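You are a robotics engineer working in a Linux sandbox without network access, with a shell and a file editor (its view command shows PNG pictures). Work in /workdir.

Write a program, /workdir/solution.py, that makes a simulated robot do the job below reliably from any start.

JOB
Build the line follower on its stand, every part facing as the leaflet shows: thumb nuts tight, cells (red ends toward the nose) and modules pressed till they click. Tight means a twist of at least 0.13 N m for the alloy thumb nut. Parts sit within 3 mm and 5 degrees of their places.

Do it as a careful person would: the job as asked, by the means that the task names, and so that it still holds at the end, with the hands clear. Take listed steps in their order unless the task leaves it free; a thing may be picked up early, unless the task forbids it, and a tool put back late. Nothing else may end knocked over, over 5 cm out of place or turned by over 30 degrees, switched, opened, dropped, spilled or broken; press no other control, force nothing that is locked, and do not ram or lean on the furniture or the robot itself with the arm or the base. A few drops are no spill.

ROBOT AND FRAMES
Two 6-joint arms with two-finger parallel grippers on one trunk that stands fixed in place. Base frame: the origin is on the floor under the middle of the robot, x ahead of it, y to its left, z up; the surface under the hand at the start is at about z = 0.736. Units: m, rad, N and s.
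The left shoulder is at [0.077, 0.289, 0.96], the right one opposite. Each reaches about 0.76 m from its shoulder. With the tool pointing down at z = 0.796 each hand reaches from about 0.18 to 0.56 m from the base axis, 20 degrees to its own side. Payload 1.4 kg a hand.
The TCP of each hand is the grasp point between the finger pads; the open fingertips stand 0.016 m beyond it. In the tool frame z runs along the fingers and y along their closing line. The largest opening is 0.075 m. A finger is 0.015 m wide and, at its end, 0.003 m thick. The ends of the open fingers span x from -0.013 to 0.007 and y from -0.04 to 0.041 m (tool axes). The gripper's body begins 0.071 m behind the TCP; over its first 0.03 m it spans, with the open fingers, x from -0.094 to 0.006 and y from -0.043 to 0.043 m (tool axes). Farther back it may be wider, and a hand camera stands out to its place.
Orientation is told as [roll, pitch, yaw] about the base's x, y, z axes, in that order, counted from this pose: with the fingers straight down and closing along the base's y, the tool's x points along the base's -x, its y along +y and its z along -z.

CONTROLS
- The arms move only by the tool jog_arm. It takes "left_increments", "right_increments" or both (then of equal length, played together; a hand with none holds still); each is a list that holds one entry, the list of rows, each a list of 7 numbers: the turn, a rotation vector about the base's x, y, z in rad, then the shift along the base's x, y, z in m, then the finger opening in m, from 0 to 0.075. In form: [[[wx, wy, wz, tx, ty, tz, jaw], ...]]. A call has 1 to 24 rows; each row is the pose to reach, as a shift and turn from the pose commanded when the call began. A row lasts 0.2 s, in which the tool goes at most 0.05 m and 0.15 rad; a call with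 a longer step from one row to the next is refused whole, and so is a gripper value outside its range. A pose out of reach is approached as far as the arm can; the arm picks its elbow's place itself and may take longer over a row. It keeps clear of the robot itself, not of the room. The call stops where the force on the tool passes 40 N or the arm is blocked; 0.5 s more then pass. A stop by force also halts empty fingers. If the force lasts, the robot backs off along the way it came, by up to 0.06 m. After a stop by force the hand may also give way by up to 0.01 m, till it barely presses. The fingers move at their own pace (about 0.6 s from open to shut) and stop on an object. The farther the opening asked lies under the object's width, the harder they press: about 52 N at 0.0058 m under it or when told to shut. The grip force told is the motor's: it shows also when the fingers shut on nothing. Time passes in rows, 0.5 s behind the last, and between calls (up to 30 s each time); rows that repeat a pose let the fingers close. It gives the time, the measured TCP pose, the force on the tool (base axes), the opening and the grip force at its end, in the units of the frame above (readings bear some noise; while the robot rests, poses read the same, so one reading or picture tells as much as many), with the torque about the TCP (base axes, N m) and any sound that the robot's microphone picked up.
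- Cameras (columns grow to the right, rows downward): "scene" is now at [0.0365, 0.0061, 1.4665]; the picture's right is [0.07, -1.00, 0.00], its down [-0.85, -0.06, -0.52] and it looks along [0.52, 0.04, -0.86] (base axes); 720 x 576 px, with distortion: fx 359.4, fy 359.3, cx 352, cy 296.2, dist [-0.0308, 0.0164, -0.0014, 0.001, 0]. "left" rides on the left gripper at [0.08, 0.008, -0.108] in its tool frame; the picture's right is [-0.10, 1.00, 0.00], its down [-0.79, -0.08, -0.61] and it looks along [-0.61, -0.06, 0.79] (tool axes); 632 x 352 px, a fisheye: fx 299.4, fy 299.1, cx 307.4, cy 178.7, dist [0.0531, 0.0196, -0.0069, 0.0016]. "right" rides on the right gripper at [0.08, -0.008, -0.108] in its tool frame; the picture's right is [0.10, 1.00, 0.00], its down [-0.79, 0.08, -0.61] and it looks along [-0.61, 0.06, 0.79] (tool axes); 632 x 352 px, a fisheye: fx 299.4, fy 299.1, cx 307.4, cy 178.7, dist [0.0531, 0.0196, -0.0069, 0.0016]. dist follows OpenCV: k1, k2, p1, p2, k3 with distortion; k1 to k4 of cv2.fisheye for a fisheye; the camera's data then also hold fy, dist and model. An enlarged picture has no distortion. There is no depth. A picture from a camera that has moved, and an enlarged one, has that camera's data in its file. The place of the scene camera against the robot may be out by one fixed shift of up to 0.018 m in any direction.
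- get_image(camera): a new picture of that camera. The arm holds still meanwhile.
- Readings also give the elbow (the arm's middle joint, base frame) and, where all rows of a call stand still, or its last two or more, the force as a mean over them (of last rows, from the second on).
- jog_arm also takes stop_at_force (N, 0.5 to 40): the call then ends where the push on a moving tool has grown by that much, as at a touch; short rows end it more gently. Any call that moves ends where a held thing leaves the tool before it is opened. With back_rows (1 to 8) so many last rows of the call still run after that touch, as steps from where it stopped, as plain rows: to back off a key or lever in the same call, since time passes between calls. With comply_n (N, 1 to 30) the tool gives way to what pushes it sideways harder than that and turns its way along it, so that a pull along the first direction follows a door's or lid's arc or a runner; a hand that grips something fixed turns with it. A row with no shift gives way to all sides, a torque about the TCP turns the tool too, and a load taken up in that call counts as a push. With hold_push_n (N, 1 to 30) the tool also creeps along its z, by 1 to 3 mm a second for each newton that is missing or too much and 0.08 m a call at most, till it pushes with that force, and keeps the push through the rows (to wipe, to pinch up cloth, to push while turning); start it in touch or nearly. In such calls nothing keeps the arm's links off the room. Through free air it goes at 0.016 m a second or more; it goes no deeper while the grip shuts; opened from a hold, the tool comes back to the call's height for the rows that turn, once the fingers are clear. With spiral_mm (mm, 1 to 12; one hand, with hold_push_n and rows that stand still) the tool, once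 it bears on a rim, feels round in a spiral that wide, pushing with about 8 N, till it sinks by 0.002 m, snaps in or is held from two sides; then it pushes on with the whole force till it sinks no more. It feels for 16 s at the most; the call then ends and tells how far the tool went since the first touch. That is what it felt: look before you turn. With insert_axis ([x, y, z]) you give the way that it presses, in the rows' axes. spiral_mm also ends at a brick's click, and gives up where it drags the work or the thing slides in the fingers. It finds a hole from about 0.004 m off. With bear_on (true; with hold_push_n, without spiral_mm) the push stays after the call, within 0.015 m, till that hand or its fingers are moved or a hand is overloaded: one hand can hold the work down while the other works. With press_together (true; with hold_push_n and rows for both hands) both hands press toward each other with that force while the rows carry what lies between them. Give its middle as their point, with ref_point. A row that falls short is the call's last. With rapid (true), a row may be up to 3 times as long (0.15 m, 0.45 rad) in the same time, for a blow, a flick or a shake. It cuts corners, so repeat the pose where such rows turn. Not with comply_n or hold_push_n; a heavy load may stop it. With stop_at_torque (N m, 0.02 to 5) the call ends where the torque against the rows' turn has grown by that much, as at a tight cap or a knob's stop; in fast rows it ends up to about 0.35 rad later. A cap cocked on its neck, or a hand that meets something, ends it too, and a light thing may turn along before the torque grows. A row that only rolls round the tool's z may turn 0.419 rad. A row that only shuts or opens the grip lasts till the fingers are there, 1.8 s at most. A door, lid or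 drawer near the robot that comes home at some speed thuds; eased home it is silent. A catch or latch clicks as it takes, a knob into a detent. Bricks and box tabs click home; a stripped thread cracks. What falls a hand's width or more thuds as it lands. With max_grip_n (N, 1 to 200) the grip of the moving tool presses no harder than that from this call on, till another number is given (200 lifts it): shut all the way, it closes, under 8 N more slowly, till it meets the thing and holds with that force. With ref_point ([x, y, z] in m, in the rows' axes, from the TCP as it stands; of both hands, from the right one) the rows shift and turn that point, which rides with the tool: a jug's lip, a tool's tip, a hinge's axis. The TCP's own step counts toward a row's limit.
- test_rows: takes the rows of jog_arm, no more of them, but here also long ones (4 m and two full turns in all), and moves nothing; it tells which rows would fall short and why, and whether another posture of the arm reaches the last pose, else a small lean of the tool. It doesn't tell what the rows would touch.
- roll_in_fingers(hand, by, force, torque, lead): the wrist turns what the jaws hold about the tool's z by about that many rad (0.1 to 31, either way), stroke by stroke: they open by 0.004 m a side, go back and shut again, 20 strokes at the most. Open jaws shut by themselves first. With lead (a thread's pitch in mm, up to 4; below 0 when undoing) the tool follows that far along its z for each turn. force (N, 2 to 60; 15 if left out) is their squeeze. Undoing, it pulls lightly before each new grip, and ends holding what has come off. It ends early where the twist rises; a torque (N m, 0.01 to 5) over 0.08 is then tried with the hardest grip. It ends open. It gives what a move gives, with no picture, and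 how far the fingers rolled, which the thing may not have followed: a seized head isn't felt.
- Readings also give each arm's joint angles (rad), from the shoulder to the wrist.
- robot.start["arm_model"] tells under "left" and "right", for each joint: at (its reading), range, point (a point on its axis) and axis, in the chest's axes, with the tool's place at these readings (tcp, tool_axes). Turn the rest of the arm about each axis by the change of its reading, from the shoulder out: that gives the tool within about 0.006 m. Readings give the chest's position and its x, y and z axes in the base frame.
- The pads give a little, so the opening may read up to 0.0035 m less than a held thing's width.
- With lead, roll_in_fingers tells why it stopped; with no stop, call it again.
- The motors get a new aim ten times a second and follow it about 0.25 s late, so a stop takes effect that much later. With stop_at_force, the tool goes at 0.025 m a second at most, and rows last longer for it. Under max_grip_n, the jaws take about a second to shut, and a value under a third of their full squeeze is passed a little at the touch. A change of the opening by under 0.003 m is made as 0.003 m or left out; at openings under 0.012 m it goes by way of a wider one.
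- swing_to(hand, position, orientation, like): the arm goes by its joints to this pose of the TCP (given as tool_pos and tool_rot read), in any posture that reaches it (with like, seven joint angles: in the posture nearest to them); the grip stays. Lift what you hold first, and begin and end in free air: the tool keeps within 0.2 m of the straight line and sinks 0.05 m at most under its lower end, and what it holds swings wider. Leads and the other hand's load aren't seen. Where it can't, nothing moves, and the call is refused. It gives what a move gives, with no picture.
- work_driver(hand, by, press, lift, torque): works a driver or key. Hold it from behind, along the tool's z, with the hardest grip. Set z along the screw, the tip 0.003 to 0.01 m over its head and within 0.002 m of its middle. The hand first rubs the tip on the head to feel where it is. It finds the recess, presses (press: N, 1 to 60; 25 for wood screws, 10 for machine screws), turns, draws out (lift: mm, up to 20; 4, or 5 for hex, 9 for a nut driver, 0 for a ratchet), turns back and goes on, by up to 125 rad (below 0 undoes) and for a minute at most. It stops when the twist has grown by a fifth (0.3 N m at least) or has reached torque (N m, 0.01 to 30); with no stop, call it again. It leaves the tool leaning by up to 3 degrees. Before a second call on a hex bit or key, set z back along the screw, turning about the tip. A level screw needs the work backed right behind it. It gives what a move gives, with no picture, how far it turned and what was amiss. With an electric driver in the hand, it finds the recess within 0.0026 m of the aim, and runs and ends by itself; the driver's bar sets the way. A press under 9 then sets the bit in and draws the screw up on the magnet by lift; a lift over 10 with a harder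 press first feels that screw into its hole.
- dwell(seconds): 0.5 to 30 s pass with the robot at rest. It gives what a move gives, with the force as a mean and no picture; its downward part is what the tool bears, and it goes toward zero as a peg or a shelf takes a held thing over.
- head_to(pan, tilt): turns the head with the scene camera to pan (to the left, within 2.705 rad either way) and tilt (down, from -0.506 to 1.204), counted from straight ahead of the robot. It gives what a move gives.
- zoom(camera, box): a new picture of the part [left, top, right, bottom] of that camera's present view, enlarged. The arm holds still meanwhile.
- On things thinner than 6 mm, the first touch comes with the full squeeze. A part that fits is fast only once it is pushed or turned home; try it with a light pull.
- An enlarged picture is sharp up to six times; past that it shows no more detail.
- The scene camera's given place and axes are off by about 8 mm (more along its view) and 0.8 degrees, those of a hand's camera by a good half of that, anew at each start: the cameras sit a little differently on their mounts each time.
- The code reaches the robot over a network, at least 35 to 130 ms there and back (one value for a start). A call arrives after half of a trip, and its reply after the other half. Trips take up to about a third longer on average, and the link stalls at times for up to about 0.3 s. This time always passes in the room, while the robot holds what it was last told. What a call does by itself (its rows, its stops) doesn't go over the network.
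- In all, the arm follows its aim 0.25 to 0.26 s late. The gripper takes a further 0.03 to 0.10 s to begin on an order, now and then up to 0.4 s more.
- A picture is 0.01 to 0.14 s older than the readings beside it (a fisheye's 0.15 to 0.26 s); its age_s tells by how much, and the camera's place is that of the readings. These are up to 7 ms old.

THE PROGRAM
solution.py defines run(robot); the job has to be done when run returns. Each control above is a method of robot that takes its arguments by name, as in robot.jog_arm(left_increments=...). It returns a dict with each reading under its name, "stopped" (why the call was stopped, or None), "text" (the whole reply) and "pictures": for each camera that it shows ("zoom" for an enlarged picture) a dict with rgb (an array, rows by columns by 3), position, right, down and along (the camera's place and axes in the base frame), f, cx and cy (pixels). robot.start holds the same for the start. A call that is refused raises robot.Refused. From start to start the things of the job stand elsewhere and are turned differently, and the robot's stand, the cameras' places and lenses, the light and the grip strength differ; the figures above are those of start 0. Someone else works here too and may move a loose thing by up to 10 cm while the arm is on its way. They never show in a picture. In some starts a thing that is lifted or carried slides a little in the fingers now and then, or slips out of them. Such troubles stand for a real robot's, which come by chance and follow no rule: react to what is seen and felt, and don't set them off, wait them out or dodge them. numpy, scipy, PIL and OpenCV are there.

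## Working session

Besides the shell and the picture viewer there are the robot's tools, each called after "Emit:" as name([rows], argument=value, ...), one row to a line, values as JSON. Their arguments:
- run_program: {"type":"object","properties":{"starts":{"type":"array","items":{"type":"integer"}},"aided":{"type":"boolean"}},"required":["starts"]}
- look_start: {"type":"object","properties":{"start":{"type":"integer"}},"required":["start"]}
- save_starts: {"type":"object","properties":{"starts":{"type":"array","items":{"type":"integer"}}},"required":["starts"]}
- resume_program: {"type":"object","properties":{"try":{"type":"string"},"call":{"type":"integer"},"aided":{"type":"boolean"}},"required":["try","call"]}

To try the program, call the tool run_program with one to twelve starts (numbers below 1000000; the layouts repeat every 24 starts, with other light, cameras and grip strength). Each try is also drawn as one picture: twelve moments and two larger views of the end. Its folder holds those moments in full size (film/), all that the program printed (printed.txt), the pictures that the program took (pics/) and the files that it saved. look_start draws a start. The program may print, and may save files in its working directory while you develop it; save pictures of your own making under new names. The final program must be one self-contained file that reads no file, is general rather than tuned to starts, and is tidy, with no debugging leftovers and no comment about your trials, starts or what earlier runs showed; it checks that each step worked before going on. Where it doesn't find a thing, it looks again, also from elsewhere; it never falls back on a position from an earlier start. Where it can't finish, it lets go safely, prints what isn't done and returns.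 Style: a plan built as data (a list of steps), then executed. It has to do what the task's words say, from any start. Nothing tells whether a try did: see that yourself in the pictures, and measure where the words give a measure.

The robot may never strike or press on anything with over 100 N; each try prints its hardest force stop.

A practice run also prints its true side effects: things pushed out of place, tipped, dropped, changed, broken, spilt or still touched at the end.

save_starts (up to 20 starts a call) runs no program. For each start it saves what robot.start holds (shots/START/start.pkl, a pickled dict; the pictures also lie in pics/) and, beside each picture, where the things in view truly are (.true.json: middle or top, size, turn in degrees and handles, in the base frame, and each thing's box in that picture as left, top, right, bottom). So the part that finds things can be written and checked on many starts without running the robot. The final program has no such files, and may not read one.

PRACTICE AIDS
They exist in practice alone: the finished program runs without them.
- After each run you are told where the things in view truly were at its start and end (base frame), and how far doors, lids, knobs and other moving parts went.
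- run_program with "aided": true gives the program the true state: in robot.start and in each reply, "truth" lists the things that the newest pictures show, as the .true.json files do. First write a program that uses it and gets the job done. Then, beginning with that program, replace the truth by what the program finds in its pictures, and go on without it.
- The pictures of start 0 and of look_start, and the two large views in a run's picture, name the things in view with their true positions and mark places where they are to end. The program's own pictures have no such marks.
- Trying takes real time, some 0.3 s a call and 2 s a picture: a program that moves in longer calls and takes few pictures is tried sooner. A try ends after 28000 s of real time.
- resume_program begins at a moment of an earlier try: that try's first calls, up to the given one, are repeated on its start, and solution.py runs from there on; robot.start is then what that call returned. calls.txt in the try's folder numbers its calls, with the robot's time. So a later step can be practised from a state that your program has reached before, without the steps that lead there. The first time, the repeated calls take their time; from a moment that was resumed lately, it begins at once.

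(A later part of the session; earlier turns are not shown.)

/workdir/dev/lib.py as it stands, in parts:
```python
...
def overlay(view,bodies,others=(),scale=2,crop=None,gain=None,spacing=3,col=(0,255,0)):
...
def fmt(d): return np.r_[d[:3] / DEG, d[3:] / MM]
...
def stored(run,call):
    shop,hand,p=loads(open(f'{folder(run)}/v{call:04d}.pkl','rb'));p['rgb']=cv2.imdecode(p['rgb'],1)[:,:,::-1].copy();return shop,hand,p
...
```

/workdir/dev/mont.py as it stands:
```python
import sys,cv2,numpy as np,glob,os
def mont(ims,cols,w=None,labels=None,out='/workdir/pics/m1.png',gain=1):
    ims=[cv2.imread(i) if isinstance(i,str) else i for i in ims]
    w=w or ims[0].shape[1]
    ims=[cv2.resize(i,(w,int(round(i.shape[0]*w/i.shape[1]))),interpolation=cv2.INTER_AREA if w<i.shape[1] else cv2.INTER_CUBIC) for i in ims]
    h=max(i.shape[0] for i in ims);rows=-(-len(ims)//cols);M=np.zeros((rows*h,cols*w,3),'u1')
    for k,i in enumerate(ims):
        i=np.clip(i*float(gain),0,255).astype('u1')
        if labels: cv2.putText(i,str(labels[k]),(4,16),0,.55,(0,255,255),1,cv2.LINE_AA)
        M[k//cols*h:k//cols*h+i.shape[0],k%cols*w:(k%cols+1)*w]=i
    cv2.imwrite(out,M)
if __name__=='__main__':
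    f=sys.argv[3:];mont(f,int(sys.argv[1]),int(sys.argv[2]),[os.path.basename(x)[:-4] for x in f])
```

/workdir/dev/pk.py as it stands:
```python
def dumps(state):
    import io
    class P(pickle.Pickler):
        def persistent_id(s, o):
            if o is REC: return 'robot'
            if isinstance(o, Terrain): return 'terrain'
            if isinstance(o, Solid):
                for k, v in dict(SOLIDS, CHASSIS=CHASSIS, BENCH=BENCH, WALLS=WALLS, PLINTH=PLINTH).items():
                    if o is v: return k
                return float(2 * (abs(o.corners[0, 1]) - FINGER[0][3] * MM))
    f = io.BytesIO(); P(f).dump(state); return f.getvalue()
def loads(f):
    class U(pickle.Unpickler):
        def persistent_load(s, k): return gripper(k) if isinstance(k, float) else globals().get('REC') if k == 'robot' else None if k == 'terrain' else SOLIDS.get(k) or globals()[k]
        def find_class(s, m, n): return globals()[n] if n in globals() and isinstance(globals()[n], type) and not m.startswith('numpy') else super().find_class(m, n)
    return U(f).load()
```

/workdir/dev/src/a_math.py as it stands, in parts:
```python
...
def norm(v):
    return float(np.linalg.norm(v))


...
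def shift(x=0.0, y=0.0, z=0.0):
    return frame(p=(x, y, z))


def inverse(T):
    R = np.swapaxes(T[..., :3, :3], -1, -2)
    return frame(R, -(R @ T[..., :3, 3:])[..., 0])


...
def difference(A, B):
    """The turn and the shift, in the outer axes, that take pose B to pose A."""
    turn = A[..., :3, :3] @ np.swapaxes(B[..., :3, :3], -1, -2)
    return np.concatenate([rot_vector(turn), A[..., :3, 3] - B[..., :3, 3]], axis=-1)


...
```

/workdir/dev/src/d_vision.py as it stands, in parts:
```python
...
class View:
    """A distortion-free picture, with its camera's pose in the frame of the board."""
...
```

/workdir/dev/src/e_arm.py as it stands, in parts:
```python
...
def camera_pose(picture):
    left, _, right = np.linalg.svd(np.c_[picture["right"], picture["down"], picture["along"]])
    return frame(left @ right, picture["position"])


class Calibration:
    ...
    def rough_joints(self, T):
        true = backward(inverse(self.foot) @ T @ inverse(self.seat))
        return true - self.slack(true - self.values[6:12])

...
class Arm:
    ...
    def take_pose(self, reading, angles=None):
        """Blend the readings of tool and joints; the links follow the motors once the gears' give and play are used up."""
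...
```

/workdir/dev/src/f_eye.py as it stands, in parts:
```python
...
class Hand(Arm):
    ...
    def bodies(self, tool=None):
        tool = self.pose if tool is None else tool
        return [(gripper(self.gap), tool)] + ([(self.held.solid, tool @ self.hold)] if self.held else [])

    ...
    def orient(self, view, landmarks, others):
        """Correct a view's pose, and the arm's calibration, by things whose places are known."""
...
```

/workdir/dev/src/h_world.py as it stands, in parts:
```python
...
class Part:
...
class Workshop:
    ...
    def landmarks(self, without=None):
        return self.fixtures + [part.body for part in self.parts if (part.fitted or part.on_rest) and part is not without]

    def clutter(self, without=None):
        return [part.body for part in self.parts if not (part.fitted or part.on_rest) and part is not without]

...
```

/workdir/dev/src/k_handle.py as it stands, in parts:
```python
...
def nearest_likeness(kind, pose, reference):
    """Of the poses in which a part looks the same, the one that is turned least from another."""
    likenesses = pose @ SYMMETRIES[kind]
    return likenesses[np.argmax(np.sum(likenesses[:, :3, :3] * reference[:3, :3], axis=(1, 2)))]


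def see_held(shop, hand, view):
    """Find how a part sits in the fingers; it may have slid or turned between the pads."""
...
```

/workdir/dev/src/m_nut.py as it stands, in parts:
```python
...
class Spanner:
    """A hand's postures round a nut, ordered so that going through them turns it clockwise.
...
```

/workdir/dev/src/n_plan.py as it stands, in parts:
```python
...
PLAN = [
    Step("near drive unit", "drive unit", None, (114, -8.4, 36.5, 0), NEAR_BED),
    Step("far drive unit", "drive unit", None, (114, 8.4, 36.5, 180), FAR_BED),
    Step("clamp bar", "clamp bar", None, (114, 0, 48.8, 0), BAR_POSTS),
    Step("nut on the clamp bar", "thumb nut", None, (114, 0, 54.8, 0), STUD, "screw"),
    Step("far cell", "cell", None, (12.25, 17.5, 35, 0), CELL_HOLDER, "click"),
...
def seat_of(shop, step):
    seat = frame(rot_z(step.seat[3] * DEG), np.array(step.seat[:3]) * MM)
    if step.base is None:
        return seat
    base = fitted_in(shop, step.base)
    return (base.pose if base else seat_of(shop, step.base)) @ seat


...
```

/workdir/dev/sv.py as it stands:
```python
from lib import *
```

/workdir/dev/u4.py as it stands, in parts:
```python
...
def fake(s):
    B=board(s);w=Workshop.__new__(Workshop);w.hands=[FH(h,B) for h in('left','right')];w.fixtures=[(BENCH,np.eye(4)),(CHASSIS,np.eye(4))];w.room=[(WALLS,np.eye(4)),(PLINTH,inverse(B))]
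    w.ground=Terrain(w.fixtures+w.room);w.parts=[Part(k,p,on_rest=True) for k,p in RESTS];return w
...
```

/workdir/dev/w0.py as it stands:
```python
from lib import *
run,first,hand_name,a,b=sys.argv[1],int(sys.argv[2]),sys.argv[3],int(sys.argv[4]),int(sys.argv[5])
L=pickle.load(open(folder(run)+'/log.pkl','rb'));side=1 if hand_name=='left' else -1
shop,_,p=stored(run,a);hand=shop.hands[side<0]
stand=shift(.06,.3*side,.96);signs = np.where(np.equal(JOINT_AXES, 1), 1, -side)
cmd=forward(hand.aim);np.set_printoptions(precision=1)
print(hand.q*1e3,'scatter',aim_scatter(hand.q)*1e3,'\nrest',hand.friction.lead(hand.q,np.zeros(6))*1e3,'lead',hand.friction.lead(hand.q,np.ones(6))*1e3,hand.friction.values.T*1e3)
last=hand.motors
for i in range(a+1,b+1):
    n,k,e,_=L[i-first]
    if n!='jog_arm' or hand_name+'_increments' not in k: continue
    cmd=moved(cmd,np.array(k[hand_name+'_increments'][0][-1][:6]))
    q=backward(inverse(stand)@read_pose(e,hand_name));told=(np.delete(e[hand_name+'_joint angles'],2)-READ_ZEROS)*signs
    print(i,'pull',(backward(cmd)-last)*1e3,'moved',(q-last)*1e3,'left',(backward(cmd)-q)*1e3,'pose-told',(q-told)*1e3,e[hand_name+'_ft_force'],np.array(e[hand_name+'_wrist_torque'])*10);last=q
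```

```bash
cd /workdir/dev; sed -n 19,45p lib.py; cat > w5.py <<'EOF'
from sv import *
import copy
ims=[]
for n in (222,226,231,257,288,298):
    try: shop,hand,p=stored('038',n)
    except Exception as e: print(n,e);continue
    o=[]
    for mode in (0,1,2):
        shop,hand,p=stored('038',n);hand.take_pose(camera_pose(p)@inverse(hand.told_mount));view=View(p,hand.camera)
        L=shop.landmarks();rest=[]
        if mode==1: rest=[L[0]];L=L[1:]
        if mode==2: rest=[L[0]]+L[2:];L=L[1:2]
        fit=hand.orient(view,L,rest+shop.clutter());
        import io,contextlib
        with contextlib.redirect_stdout(io.StringIO()): see_held(shop,hand,view)
        print(n,mode,round(fit.match,2),int(fit.support),fmt(difference(hand.load,nearest_likeness('clamp bar',seat_of(shop,PLAN[2]),hand.load))))
        if n==226 and mode==0:
            im=overlay(view,shop.landmarks()+hand.bodies(),[],3,spacing=6);ims.append(im[350:1400,500:1800])
cv2.imwrite('/workdir/pics/m1.png',np.hstack(ims))
EOF
python w5.py
```

```text
def render(view,bodies,step=1):
    u,v=np.meshgrid(np.arange(0,view.size[0],step),np.arange(0,view.size[1],step))
    d,c,o,_=trace(view,bodies,np.c_[u.ravel(),v.ravel()].astype(float))
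    return c.reshape(*u.shape,3)[:,:,::-1].astype('u1')
def say(*a,**k):
    if os.environ.get('SAY'): print(*a)
def snap(*a,**k): pass
def fmt(d): return np.r_[d[:3] / DEG, d[3:] / MM]
exec(open('/workdir/dev/pk.py').read())
def keep(*a): pass
def checkpoint(*a): pass
IDLE_FRICTION = np.array([4.5, 6, 5, 8, 10, 10]) * 1e-3; LOAD_FRICTION=.14; SAG=np.full(6,.035)
def folder(run): return glob.glob(f'/workdir/runs/{run}' + ('' if '_' in run else '_*'))[0]
def stored(run,call):
    shop,hand,p=loads(open(f'{folder(run)}/v{call:04d}.pkl','rb'));p['rgb']=cv2.imdecode(p['rgb'],1)[:,:,::-1].copy();return shop,hand,p
def replay(run,call):
    shop,hand,p=stored(run,call);shop.ground=Terrain(shop.fixtures+shop.room)
    class R:
        n=call
        def zoom(s,**k): s.n+=1;return dict(text='',pictures=dict(zoom=stored(run,s.n-1)[2]))
    hand.robot=R();hand.rested=True;return shop,hand
222 0 0.78 455 [ 0.316 -0.221 -0.171  0.18  -0.19  10.791]
222 1 0.8 414 [ 0.337 -0.257 -0.217  0.136 -0.145 10.762]
222 2 0.81 271 [ 0.579 -0.315 -0.033  0.173 -0.12  10.826]
226 0 0.77 463 [ 0.086 -0.234 -0.531  0.129 -0.183  5.545]
226 1 0.78 414 [ 0.14  -0.271 -0.576  0.094 -0.139  5.505]
226 2 0.79 263 [ 0.346 -0.24  -0.289  0.209 -0.026  5.486]
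231 0 0.76 455 [-0.399 -0.399 -0.512  0.161 -0.251  5.561]
231 1 0.78 413 [-0.363 -0.438 -0.557  0.127 -0.201  5.527]
231 2 0.8 268 [-0.138 -0.437 -0.295  0.216 -0.09   5.533]
257 0 0.79 464 [-0.645 -0.801 -0.019 -0.12   0.687  8.24 ]
257 1 0.8 418 [-0.633 -0.839 -0.083 -0.162  0.741  8.226]
257 2 0.83 280 [-0.474 -0.865  0.02  -0.122  0.73   8.276]
288 [Errno 2] No such file or directory: '/workdir/runs/038_start22/v0288.pkl'
298 [Errno 2] No such file or directory: '/workdir/runs/038_start22/v0298.pkl'
```

View /workdir/pics/m1.png

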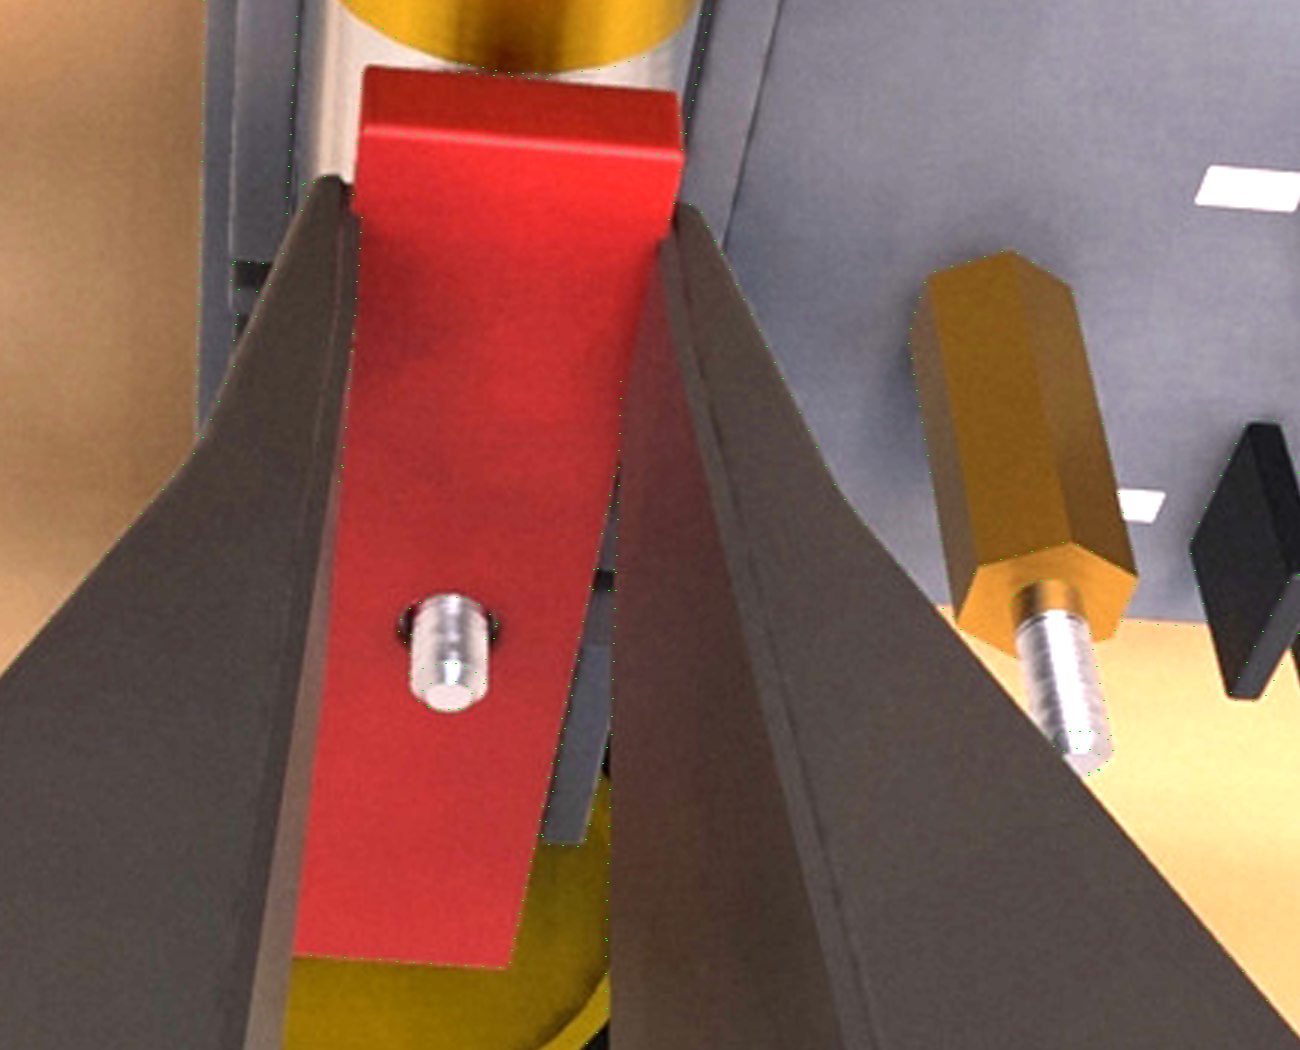

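```bash
cd /workdir/runs; grep -H -e 'gate 6 ' -e 'located clamp' -e 'TRUTH clamp' */log.txt | sed 's/  */ /g' | cut -c1-130 | grep -v 038_; cd ../dev; ./L 038 150 | awk -F'[][ ]' '$2>=222 && $2<=300' | grep -e lined -e seen -e 'gate 6' | cut -c1-100; ./M 038 2 640 132_look 137_loc 216_held 219_held 2>&1 | tail -1; ls ../runs/038*/v01[23]*
```

```text
020_start12/log.txt:[160 266s] dipped [ 2.16 -0.6 -0.77 6.4 5.06 4.24] gate 6 [-4.47 -5.18 2.41]
020_start12/log.txt:[179 285s] dipped [ 1.22 0.09 -0.27 1.15 1.31 11.56] gate 6 [-4.64 -6.69 6.3 ]
020_start12/log.txt:[198 303s] dipped [ 0.62 -0.25 -0.29 1.56 2.08 11.69] gate 6 [-3.64 -2.78 6.61]
020_start12/log.txt:[217 322s] dipped [ 1.11 -0.38 0.03 1.72 2.36 9.33] gate 6 [2.58 2.57 7.3 ]
020_start12/log.txt:[221 325s] located clamp bar 0.37 [-35.39 0.52 -1.92 -0.49 -14.36 -1.78]
021_start12/log.txt:[138 240s] dipped [-0.25 0.48 0.07 -0.59 -0.26 0.05] gate 6 [2.14 0.73 4.29]
021_start12/log.txt:[141 243s] located clamp bar 0.77 [ 0.17 -2.56 0.06 -0.29 0.38 -0.61]
021_start12/log.txt:[141 243s] TRUTH clamp [113.6 -0.9 52.5] y0 t4 chass [-0.4 -0.1 37.5] y0 t0
023_start12/log.txt:[116 192s] dipped [-0.48 0.27 0.6 -0.57 -0.19 -0.21] gate 6 [3.75 3.05 5.28]
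023_start12/log.txt:[119 194s] located clamp bar 0.65 [-0.12 -0.25 0.5 -0.33 0.9 -0.6 ]
023_start12/log.txt:[119 194s] TRUTH clamp [113.6 -0.9 52.5] y1 t0 chass [-0.4 -0.1 37.5] y0 t0
[224 352s] lined [-0.35 0.07 0.36 -0.22 0.37 -0.77]
[225 353s] dipped [0.04 -0.25 -0.54 0.06 -0.05 5.64] gate 6 [1.67 -1.93 1.39]
[226 353s] seen [0.09 -0.22 -0.52 0.12 -0.19 5.57]
[229 357s] lined [0.02 0.26 0.35 -0.59 0.55 0.06]
[230 358s] dipped [-0.27 -0.46 -0.51 0.22 -0.12 5.79] gate 6 [1.15 -2.08 2.18]
[231 358s] seen [-0.39 -0.4 -0.51 0.15 -0.25 5.57]
[235 364s] lined [0.22 0.32 0.31 -0.49 0.7 0.06]
[236 365s] dipped [-0.69 -0.58 -0.47 0.17 0.1 4.01] gate 6 [0.69 -2.52 1.18]
[237 365s] seen [-0.76 -0.56 -0.5 -0. 0.08 4.22]
[240 369s] lined [0.57 0.45 0.04 -0.01 -0.38 0.27]
[241 370s] dipped [-1.15 -0.8 -0.05 0.18 -0.15 5.8] gate 6 [1.43 -4.73 1.56]
[242 370s] seen [-0.9 -0.74 0.01 0.12 -0.12 5.54]
[245 374s] lined [0.36 0.35 -0.01 0.32 -0.85 0.37]
[246 376s] dipped [-0.77 -0.59 0.02 -0.74 0.97 6.05] gate 6 [-0.4 -1.58 2.28]
[247 376s] seen [-0.82 -0.54 0.03 -0.75 0.77 5.64]
[253 383s] lined [0.48 0.48 -0.01 0.58 0.41 -0.16]
[254 385s] dipped [-1.05 -0.89 0.01 0.28 -0.12 6.21] gate 6 [2.25 -7.85 1.83]
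[255 385s] seen [-0.95 -0.81 0.01 0.09 -0.15 5.55]
[257 387s] lined [0.42 0.52 0.01 -0.28 0.99 0.47]
[258 389s] dipped [-0.93 -0.86 -0.01 0.1 -0.11 5.72] gate 6 [2.23 -4.72 0.96]
[259 389s] seen [-0.91 -0.8 0.01 0.08 -0.02 5.46]
[265 397s] lined [0.45 0.52 0.01 -0.2 -0.63 -0.48]
[266 398s] dipped [-1.18 -0.93 -0.02 0.14 -0.28 5.63] gate 6 [2.04 -7.12 2.04]
[267 398s] seen [-1.14 -0.88 -0. 0.06 -0.12 5.51]
[295 440s] lined [-0.2 -0.4 -0.21 1.19 -3.39 -0.62]
[298 444s] lined [0.41 -0.07 -0.09 -0.67 -0.14 -0.75]
[299 445s] dipped [-1.37 -0.1 0.12 0.47 0.01 1.67] gate 6 [-0.19 -1.5 1.19]
FileNotFoundError: [Errno 2] No such file or directory: '/workdir/runs/038_start22/v0132.pkl'
../runs/038_start22/v0120.pkl
../runs/038_start22/v0122.pkl
../runs/038_start22/v0124.pkl
../runs/038_start22/v0127.pkl
../runs/038_start22/v0137.pkl
```

```bash
cd /workdir/dev; grep -n "class Fit" -A75 src/d_vision.py | cut -d- -f2-; cat > w6.py <<'EOF'
from u9 import *
for s in range(24):
    w=fake(s);o=[]
    for h in w.hands: h.pose=shift(1,1,1)
    for i,(k,g) in enumerate(GOALS[:9]):
        p=Part(k,g,'x');w.parts.append(p)
        if k=='thumb nut':
            S=Spanner(w,p,g);q=S.hand.calibration.rough_joints(g@S.grips)
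            o.append('%s r%.2f lean%3.0f n%2d dq%s j3 %.2f |'%(S.hand.hand[0],norm((g[:3,3]-S.hand.calibration.foot[:3,3])[:2]),np.degrees(np.arccos(-S.grips[0][2,2])),len(q),np.round(np.ptp(q[:,1:4],axis=0),1),q[:,2].min()))
    print(s,*o)
EOF
python w6.py
```

```text
196:class Fit:
    motion: np.ndarray
    certainty: np.ndarray
    match: float
    support: float

    @property
    def worth(self):
        """The length of outline that was found, less a share of what was not."""
        return self.support * (1.4 - 0.4 / max(self.match, 0.05))


def fit_edges(views, bodies, others, pivot, prior, reaches=(12, 5, 3), start=None, spacing=6):
    """The rigid motion of the bodies that lays their edges on those of the pictures.

    The prior is the inverse covariance of that motion as a twist about the pivot.
    """
    total = np.eye(4) if start is None else start
    result = Fit(total, prior, 0.0, 0.0)
    for reach in reaches:
        placed = shifted(bodies, total)
        seen = []
        for view in views:
            line = outline(view, placed, others, spacing * (1.5 if reach > 8 else 1))
            if len(line.points):
                seen.append((view, line, *edges_near(view, line, reach), apply(inverse(total), line.points)))
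        if not seen:
            break
        for width in np.geomspace(0.7 * reach, max(0.2 * reach, 0.9), 5):
            normal, pull, found, expected = prior.copy(), -prior @ twist_of(total, pivot), 0.0, 0.0
            here = apply(total, pivot)
            for view, line, offsets, likeness, original in seen:
                points = apply(total, original)
                travelled = np.sum((view.project(points) - line.pixels) * line.normals, axis=1)
                widths = np.hypot(width, line.blurs)
                misses, worth = pick_edges(offsets, likeness, travelled, widths)
                rows = sensitivity(view, points, line.normals, here)
                weights = line.weights * worth / np.maximum(widths, 1.0) ** 2
                normal += rows.T @ (rows * weights[:, None])
                pull += rows.T @ (weights * misses)
                worth = pick_edges(offsets, likeness, travelled, np.hypot(2.5, line.blurs))[1]
                found += line.weights @ np.minimum(1.5 * worth, 1)
                expected += line.weights.sum()
            total = motion(np.linalg.solve(normal, pull), here) @ total
            result = Fit(total, normal, found / expected, found)
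    return result


def slopes(image):
    """Softly clipped gradients of a picture of tones, six channels."""
    both = np.dstack([cv2.Sobel(image, cv2.CV_32F, 1, 0), cv2.Sobel(image, cv2.CV_32F, 0, 1)]) / 4
    return both / (np.sqrt(np.sum(both ** 2, axis=2, keepdims=True)) + 0.12)


def search_shift(view, bodies, others, reach, rolls=(0.0,), scale=4, count=1):
    """The best few turns of the scene about the camera that lay an outline on the picture."""
    line = outline(view, bodies, others, 1.5 * scale)
    if not len(line.points):
        return []
    small = cv2.resize(view.smooth(0.4 * scale), None, fx=1 / scale, fy=1 / scale, interpolation=cv2.INTER_AREA)
    margin = int(reach / scale) + 1
    field_ = np.pad(slopes(tones(small, view.level)), ((margin + 20,) * 2, (margin + 20,) * 2, (0, 0)))
    middle = np.average(line.pixels, axis=0, weights=line.weights)
    steps = line.steps * (line.weights / np.linalg.norm(line.steps, axis=1))[:, None]
    found = []
    for roll in rolls:
        spin = rot_z(roll)[:2, :2]
        at = np.round(((line.pixels - middle) @ spin.T + middle + 0.5) / scale - 0.5).astype(int)
        at = np.clip(at, -20, np.array(small.shape[1::-1]) + 19)
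        normals = line.normals @ spin.T
        low, size = at.min(0), np.ptp(at, axis=0) + 1
        stencil = np.zeros((size[1], size[0], 6), np.float32)
        np.add.at(stencil, (at[:, 1] - low[1], at[:, 0] - low[0]), np.c_[steps * normals[:, :1], steps * normals[:, 1:]])
        window = field_[low[1] + 20:low[1] + 20 + size[1] + 2 * margin, low[0] + 20:low[0] + 20 + size[0] + 2 * margin]
        score = sum(cv2.matchTemplate(np.ascontiguousarray(window[..., k:k + 3]),
                                      np.ascontiguousarray(stencil[..., k:k + 3]), cv2.TM_CCORR) for k in (0, 3))
0 r r0.54 lean 20 n 7 dq[0.1 0.2 0.2] j3 -0.84 | l r0.45 lean 10 n15 dq[0.  0.  0.2] j3 -0.29 | l r0.53 lean 20 n 9 dq[0.1 0.3 0.3] j3 -0.85 |
1 r r0.42 lean 10 n15 dq[0.  0.  0.2] j3 -0.05 | r r0.48 lean 10 n15 dq[0.  0.  0.2] j3 -0.48 | r r0.43 lean 10 n15 dq[0.  0.  0.2] j3 -0.12 |
2 r r0.41 lean 10 n15 dq[0.  0.  0.2] j3 -0.01 | r r0.47 lean 10 n15 dq[0.  0.  0.2] j3 -0.43 | r r0.42 lean 10 n15 dq[0.  0.  0.2] j3 -0.08 |
3 r r0.47 lean 10 n15 dq[0.  0.  0.2] j3 -0.38 | r r0.53 lean 20 n 8 dq[0.1 0.3 0.3] j3 -0.82 | r r0.48 lean 10 n15 dq[0.  0.  0.2] j3 -0.49 |
4 r r0.55 lean 30 n 8 dq[0.2 0.4 0.4] j3 -0.74 | l r0.48 lean 10 n15 dq[0.  0.  0.2] j3 -0.50 | l r0.54 lean 20 n 6 dq[0.1 0.1 0.1] j3 -0.78 |
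5 r r0.52 lean 20 n10 dq[0.2 0.4 0.4] j3 -0.81 | l r0.48 lean 10 n15 dq[0.  0.  0.2] j3 -0.56 | r r0.54 lean 20 n 7 dq[0.1 0.2 0.2] j3 -0.84 |
6 r r0.55 lean 30 n 8 dq[0.2 0.4 0.4] j3 -0.73 | l r0.50 lean 10 n15 dq[0.  0.  0.2] j3 -0.70 | l r0.56 lean 30 n 8 dq[0.2 0.4 0.4] j3 -0.82 |
7 r r0.55 lean 20 n 5 dq[0.  0.1 0.1] j3 -0.82 | l r0.47 lean 10 n15 dq[0.  0.  0.2] j3 -0.44 | l r0.55 lean 20 n 5 dq[0.  0.1 0.1] j3 -0.85 |
8 r r0.56 lean 30 n 8 dq[0.2 0.4 0.5] j3 -0.78 | l r0.48 lean 10 n15 dq[0.  0.  0.2] j3 -0.50 | l r0.54 lean 20 n 6 dq[0.1 0.1 0.1] j3 -0.77 |
9 r r0.48 lean 10 n15 dq[0.  0.  0.2] j3 -0.53 | l r0.54 lean 20 n 5 dq[0.  0.1 0.1] j3 -0.80 | r r0.49 lean 10 n16 dq[0.  0.  0.3] j3 -0.68 |
10 r r0.50 lean 10 n15 dq[0.  0.  0.2] j3 -0.75 | l r0.50 lean 10 n14 dq[0.  0.  0.2] j3 -0.77 | r r0.51 lean 20 n11 dq[0.2 0.4 0.5] j3 -0.76 |
11 r r0.51 lean 20 n11 dq[0.2 0.4 0.5] j3 -0.78 | l r0.58 lean 30 n 5 dq[0.1 0.2 0.2] j3 -0.76 | r r0.54 lean 20 n 6 dq[0.1 0.1 0.1] j3 -0.76 |
12 l r0.52 lean 20 n10 dq[0.2 0.3 0.4] j3 -0.76 | l r0.44 lean 10 n15 dq[0.  0.  0.2] j3 -0.19 | l r0.50 lean 10 n15 dq[0.  0.  0.2] j3 -0.67 |
13 r r0.47 lean 10 n16 dq[0.  0.  0.2] j3 -0.43 | r r0.55 lean 30 n 8 dq[0.2 0.4 0.4] j3 -0.69 | r r0.49 lean 10 n15 dq[0.  0.  0.2] j3 -0.59 |
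14 r r0.45 lean 10 n15 dq[0.  0.  0.2] j3 -0.29 | r r0.53 lean 20 n 8 dq[0.1 0.2 0.3] j3 -0.75 | r r0.47 lean 10 n16 dq[0.  0.  0.2] j3 -0.42 |
15 l r0.55 lean 30 n 8 dq[0.2 0.4 0.4] j3 -0.67 | l r0.47 lean 10 n15 dq[0.  0.  0.2] j3 -0.44 | l r0.52 lean 20 n 9 dq[0.1 0.3 0.3] j3 -0.77 |
16 r r0.47 lean 10 n15 dq[0.  0.  0.2] j3 -0.44 | l r0.56 lean 30 n 7 dq[0.2 0.3 0.3] j3 -0.69 | r r0.50 lean 10 n16 dq[0.  0.  0.3] j3 -0.68 |
17 r r0.46 lean 10 n15 dq[0.  0.  0.2] j3 -0.34 | r r0.54 lean 20 n 7 dq[0.1 0.2 0.2] j3 -0.84 | r r0.48 lean 10 n15 dq[0.  0.  0.2] j3 -0.48 |
18 l r0.53 lean 20 n 8 dq[0.1 0.2 0.2] j3 -0.75 | l r0.45 lean 10 n15 dq[0.  0.  0.2] j3 -0.27 | l r0.51 lean 10 n13 dq[0.  0.  0.2] j3 -0.80 |
19 l r0.52 lean 20 n10 dq[0.2 0.3 0.4] j3 -0.71 | l r0.43 lean 10 n16 dq[0.  0.  0.2] j3 -0.15 | l r0.49 lean 10 n15 dq[0.  0.  0.2] j3 -0.62 |
20 r r0.55 lean 20 n 6 dq[0.1 0.2 0.2] j3 -0.85 | l r0.47 lean 10 n15 dq[0.  0.  0.2] j3 -0.43 | l r0.54 lean 20 n 6 dq[0.1 0.2 0.2] j3 -0.84 |
21 l r0.53 lean 20 n10 dq[0.2 0.4 0.4] j3 -0.85 | l r0.44 lean 10 n16 dq[0.  0.  0.2] j3 -0.21 | l r0.50 lean 10 n15 dq[0.  0.  0.2] j3 -0.73 |
22 r r0.52 lean 20 n11 dq[0.2 0.4 0.5] j3 -0.81 | l r0.52 lean 20 n10 dq[0.2 0.3 0.4] j3 -0.79 | r r0.53 lean 20 n 8 dq[0.1 0.2 0.3] j3 -0.78 |
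23 r r0.52 lean 20 n11 dq[0.2 0.4 0.5] j3 -0.83 | l r0.48 lean 10 n16 dq[0.  0.  0.2] j3 -0.46 | l r0.53 lean 20 n 8 dq[0.1 0.2 0.3] j3 -0.79 |
```

```bash
cd /workdir/dev; ./L 038 150 | awk -F'[][ ]' '$2>=285 && $2<=299' | grep -v -e look -e held | cut -c1-120; python w0.py 038 0 right 287 299 | cut -c1-150 | sed 's/  */ /g'
```

```text
[287 430s] line up [0.05 -0.06 0.04 -1.29 -0.47 -0.17] [0.04 -0.04 0.03 -2.17 -0.71 -0.09]
[288 432s] nudge [0. 0. 0. 0. -6.93 0.] [0. 1.24 -1.42 -0.84 -1.24 0.]
[289 433s] nudge [0. 0. 0. 0. -6.16 -4.83] [0. -0.28 0.07 -0.17 -4.55 -4.46]
[290 434s] nudge [0. 0. 0. 0. -1.62 0.] [0. -0.05 -3.49 -0.18 -2.58 -0.07]
[291 435s] nudge [0. 0. 0. 5.3 0. 0.] [0. -0.37 0.1 9.91 0. 0.]
[292 437s] nudge [0. 0. 0. -4.55 0. 0.] [0. 0.35 -0.25 0.67 0. 0.]
[293 438s] nudge [0. 0. 0. -5.02 0. 0.] [0. -0.2 -0.03 0.14 0. 0.]
[294 439s] nudge [0. 0. 0. -5.14 0. 0.] [0. -0.92 1.04 -15.25 0. -0.17]
[295 440s] nudge [0. 0. 0. 9.08 0. 0.] [0. 0.25 0.43 0.43 0. 0.]
[295 440s] lined [-0.2 -0.4 -0.21 1.19 -3.39 -0.62]
[296 442s] dipped [-0.94 0.26 0.3 -0.11 0.01 11.36] gate 17.2 [1.69 -7.46 -0.37]
[297 442s] line up [0.93 -0.21 -0.38 0.04 0.92 -1.92] [0.62 -0.14 -0.25 -0.21 1.49 -0.96]
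[298 444s] nudge [0. 3.84 0. -5.79 1.98 4.82] [0. 0.75 0.81 -6.4 3.91 3.78]
[298 444s] lined [0.41 -0.07 -0.09 -0.67 -0.14 -0.75]
[299 445s] dipped [-1.37 -0.1 0.12 0.47 0.01 1.67] gate 6 [-0.19 -1.5 1.19]
[ 391.4 975.6 -648.5 1079.3 48. 317. ] scatter [1.2 3.9 7.4 5. 1.8 1.9] 
rest [-1.1 -5.3 -1.1 -1.4 0.6 -0.2] lead [ 6.4 26.5 12. 10.7 10.9 9.9] [[ 7.6 7.8 4.1 10.6 9.9 10. ]
 [145. 163.7 135.9 115.1 148.2 144.8]
 [ 35. 38.8 24.7 13.8 25. 34.9]
 [ -1.1 0.3 0.6 -1.3 0.7 -0.2]]
288 pull [ -2.1 -6.6 0.4 -1.8 -16. 0.4] moved [-1. 0.4 -1.3 -0.2 -2. 0.4] left [ -1.1 -6.9 1.7 -1.6 -14.1 0. ] pose-told [ 0.4 0.6 -
289 pull [ -1.1 -5.7 0.3 -2.5 -17.1 -15.2] moved [-0.1 -1.7 2.9 -2.3 -3.7 -5.1] left [ -1. -4. -2.6 -0.2 -13.4 -10.1] pose-told [ 0.3 -1.1 
290 pull [ -1. -4.3 -2.5 -0.3 -13.8 0.7] moved [-0.4 1. -5.4 1.2 -3.3 -0.5] left [ -0.6 -5.3 2.9 -1.6 -10.5 1.2] pose-told [-0.1 -0.1 -
291 pull [-0.6 -5.3 -0.6 14.2 1. 1.1] moved [-0. -0.5 0.2 10.1 1. 0.5] left [-0.5 -4.8 -0.8 4.1 -0.1 0.7] pose-told [-0.2 -0.6 -0.8 0.3 -0.
292 pull [ -0.5 -5.2 -0.7 -16.9 -0.1 0.7] moved [ 0.3 1.1 -1.6 0.5 0. 0.3] left [ -0.8 -6.3 0.9 -17.5 -0.1 0.4] pose-told [ 0.1 0.5 -
293 pull [ -0.8 -5.9 0.7 -18. -0.1 0.4] moved [ 0. -0.1 -0.3 0.4 0. 0. ] left [ -0.8 -5.9 1. -18.4 -0.1 0.4] pose-told [ 0.1 0.4 -
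294 pull [ -0.8 -6.1 1. -19. -0.1 0.4] moved [ -0.4 -1.3 2. -15.2 0.4 -1.1] left [-0.5 -4.8 -1. -3.8 -0.5 1.5] pose-told [-0.2 1.1 -
295 pull [-0.5 -5.7 0. 16.5 -0.5 1.4] moved [ 0.4 -0.2 1.2 0.9 -0.5 0.5] left [-0.9 -5.5 -1.1 15.6 0. 0.8] pose-told [ 0.2 0.9 0.5 0.9 -1.
296 pull [-0.9 44.7 -0.7 -2.5 0. 0.8] moved [-0.8 20.5 3.2 -1.6 0.1 0.3] left [-0.1 24.2 -3.9 -0.9 -0.1 0.5] pose-told [-0.6 -1.6 3.6 -2.7 -0.
298 pull [ -0.1 30.5 -4.9 -15.8 13.9 15.6] moved [ 0.3 2.3 -1. -6.2 4.6 4.9] left [-0.4 28.2 -3.9 -9.6 9.3 10.6] pose-told [-0.3 -2.3 2.7 0
299 pull [-0.4 46.1 -3.1 0.5 -1.5 -0.5] moved [ 0.5 20.8 -4.7 -0.4 -0.1 -0.7] left [-0.9 25.3 1.6 0.9 -1.4 0.1] pose-told [ 0.2 0.5 -4. 2.7 0.
```

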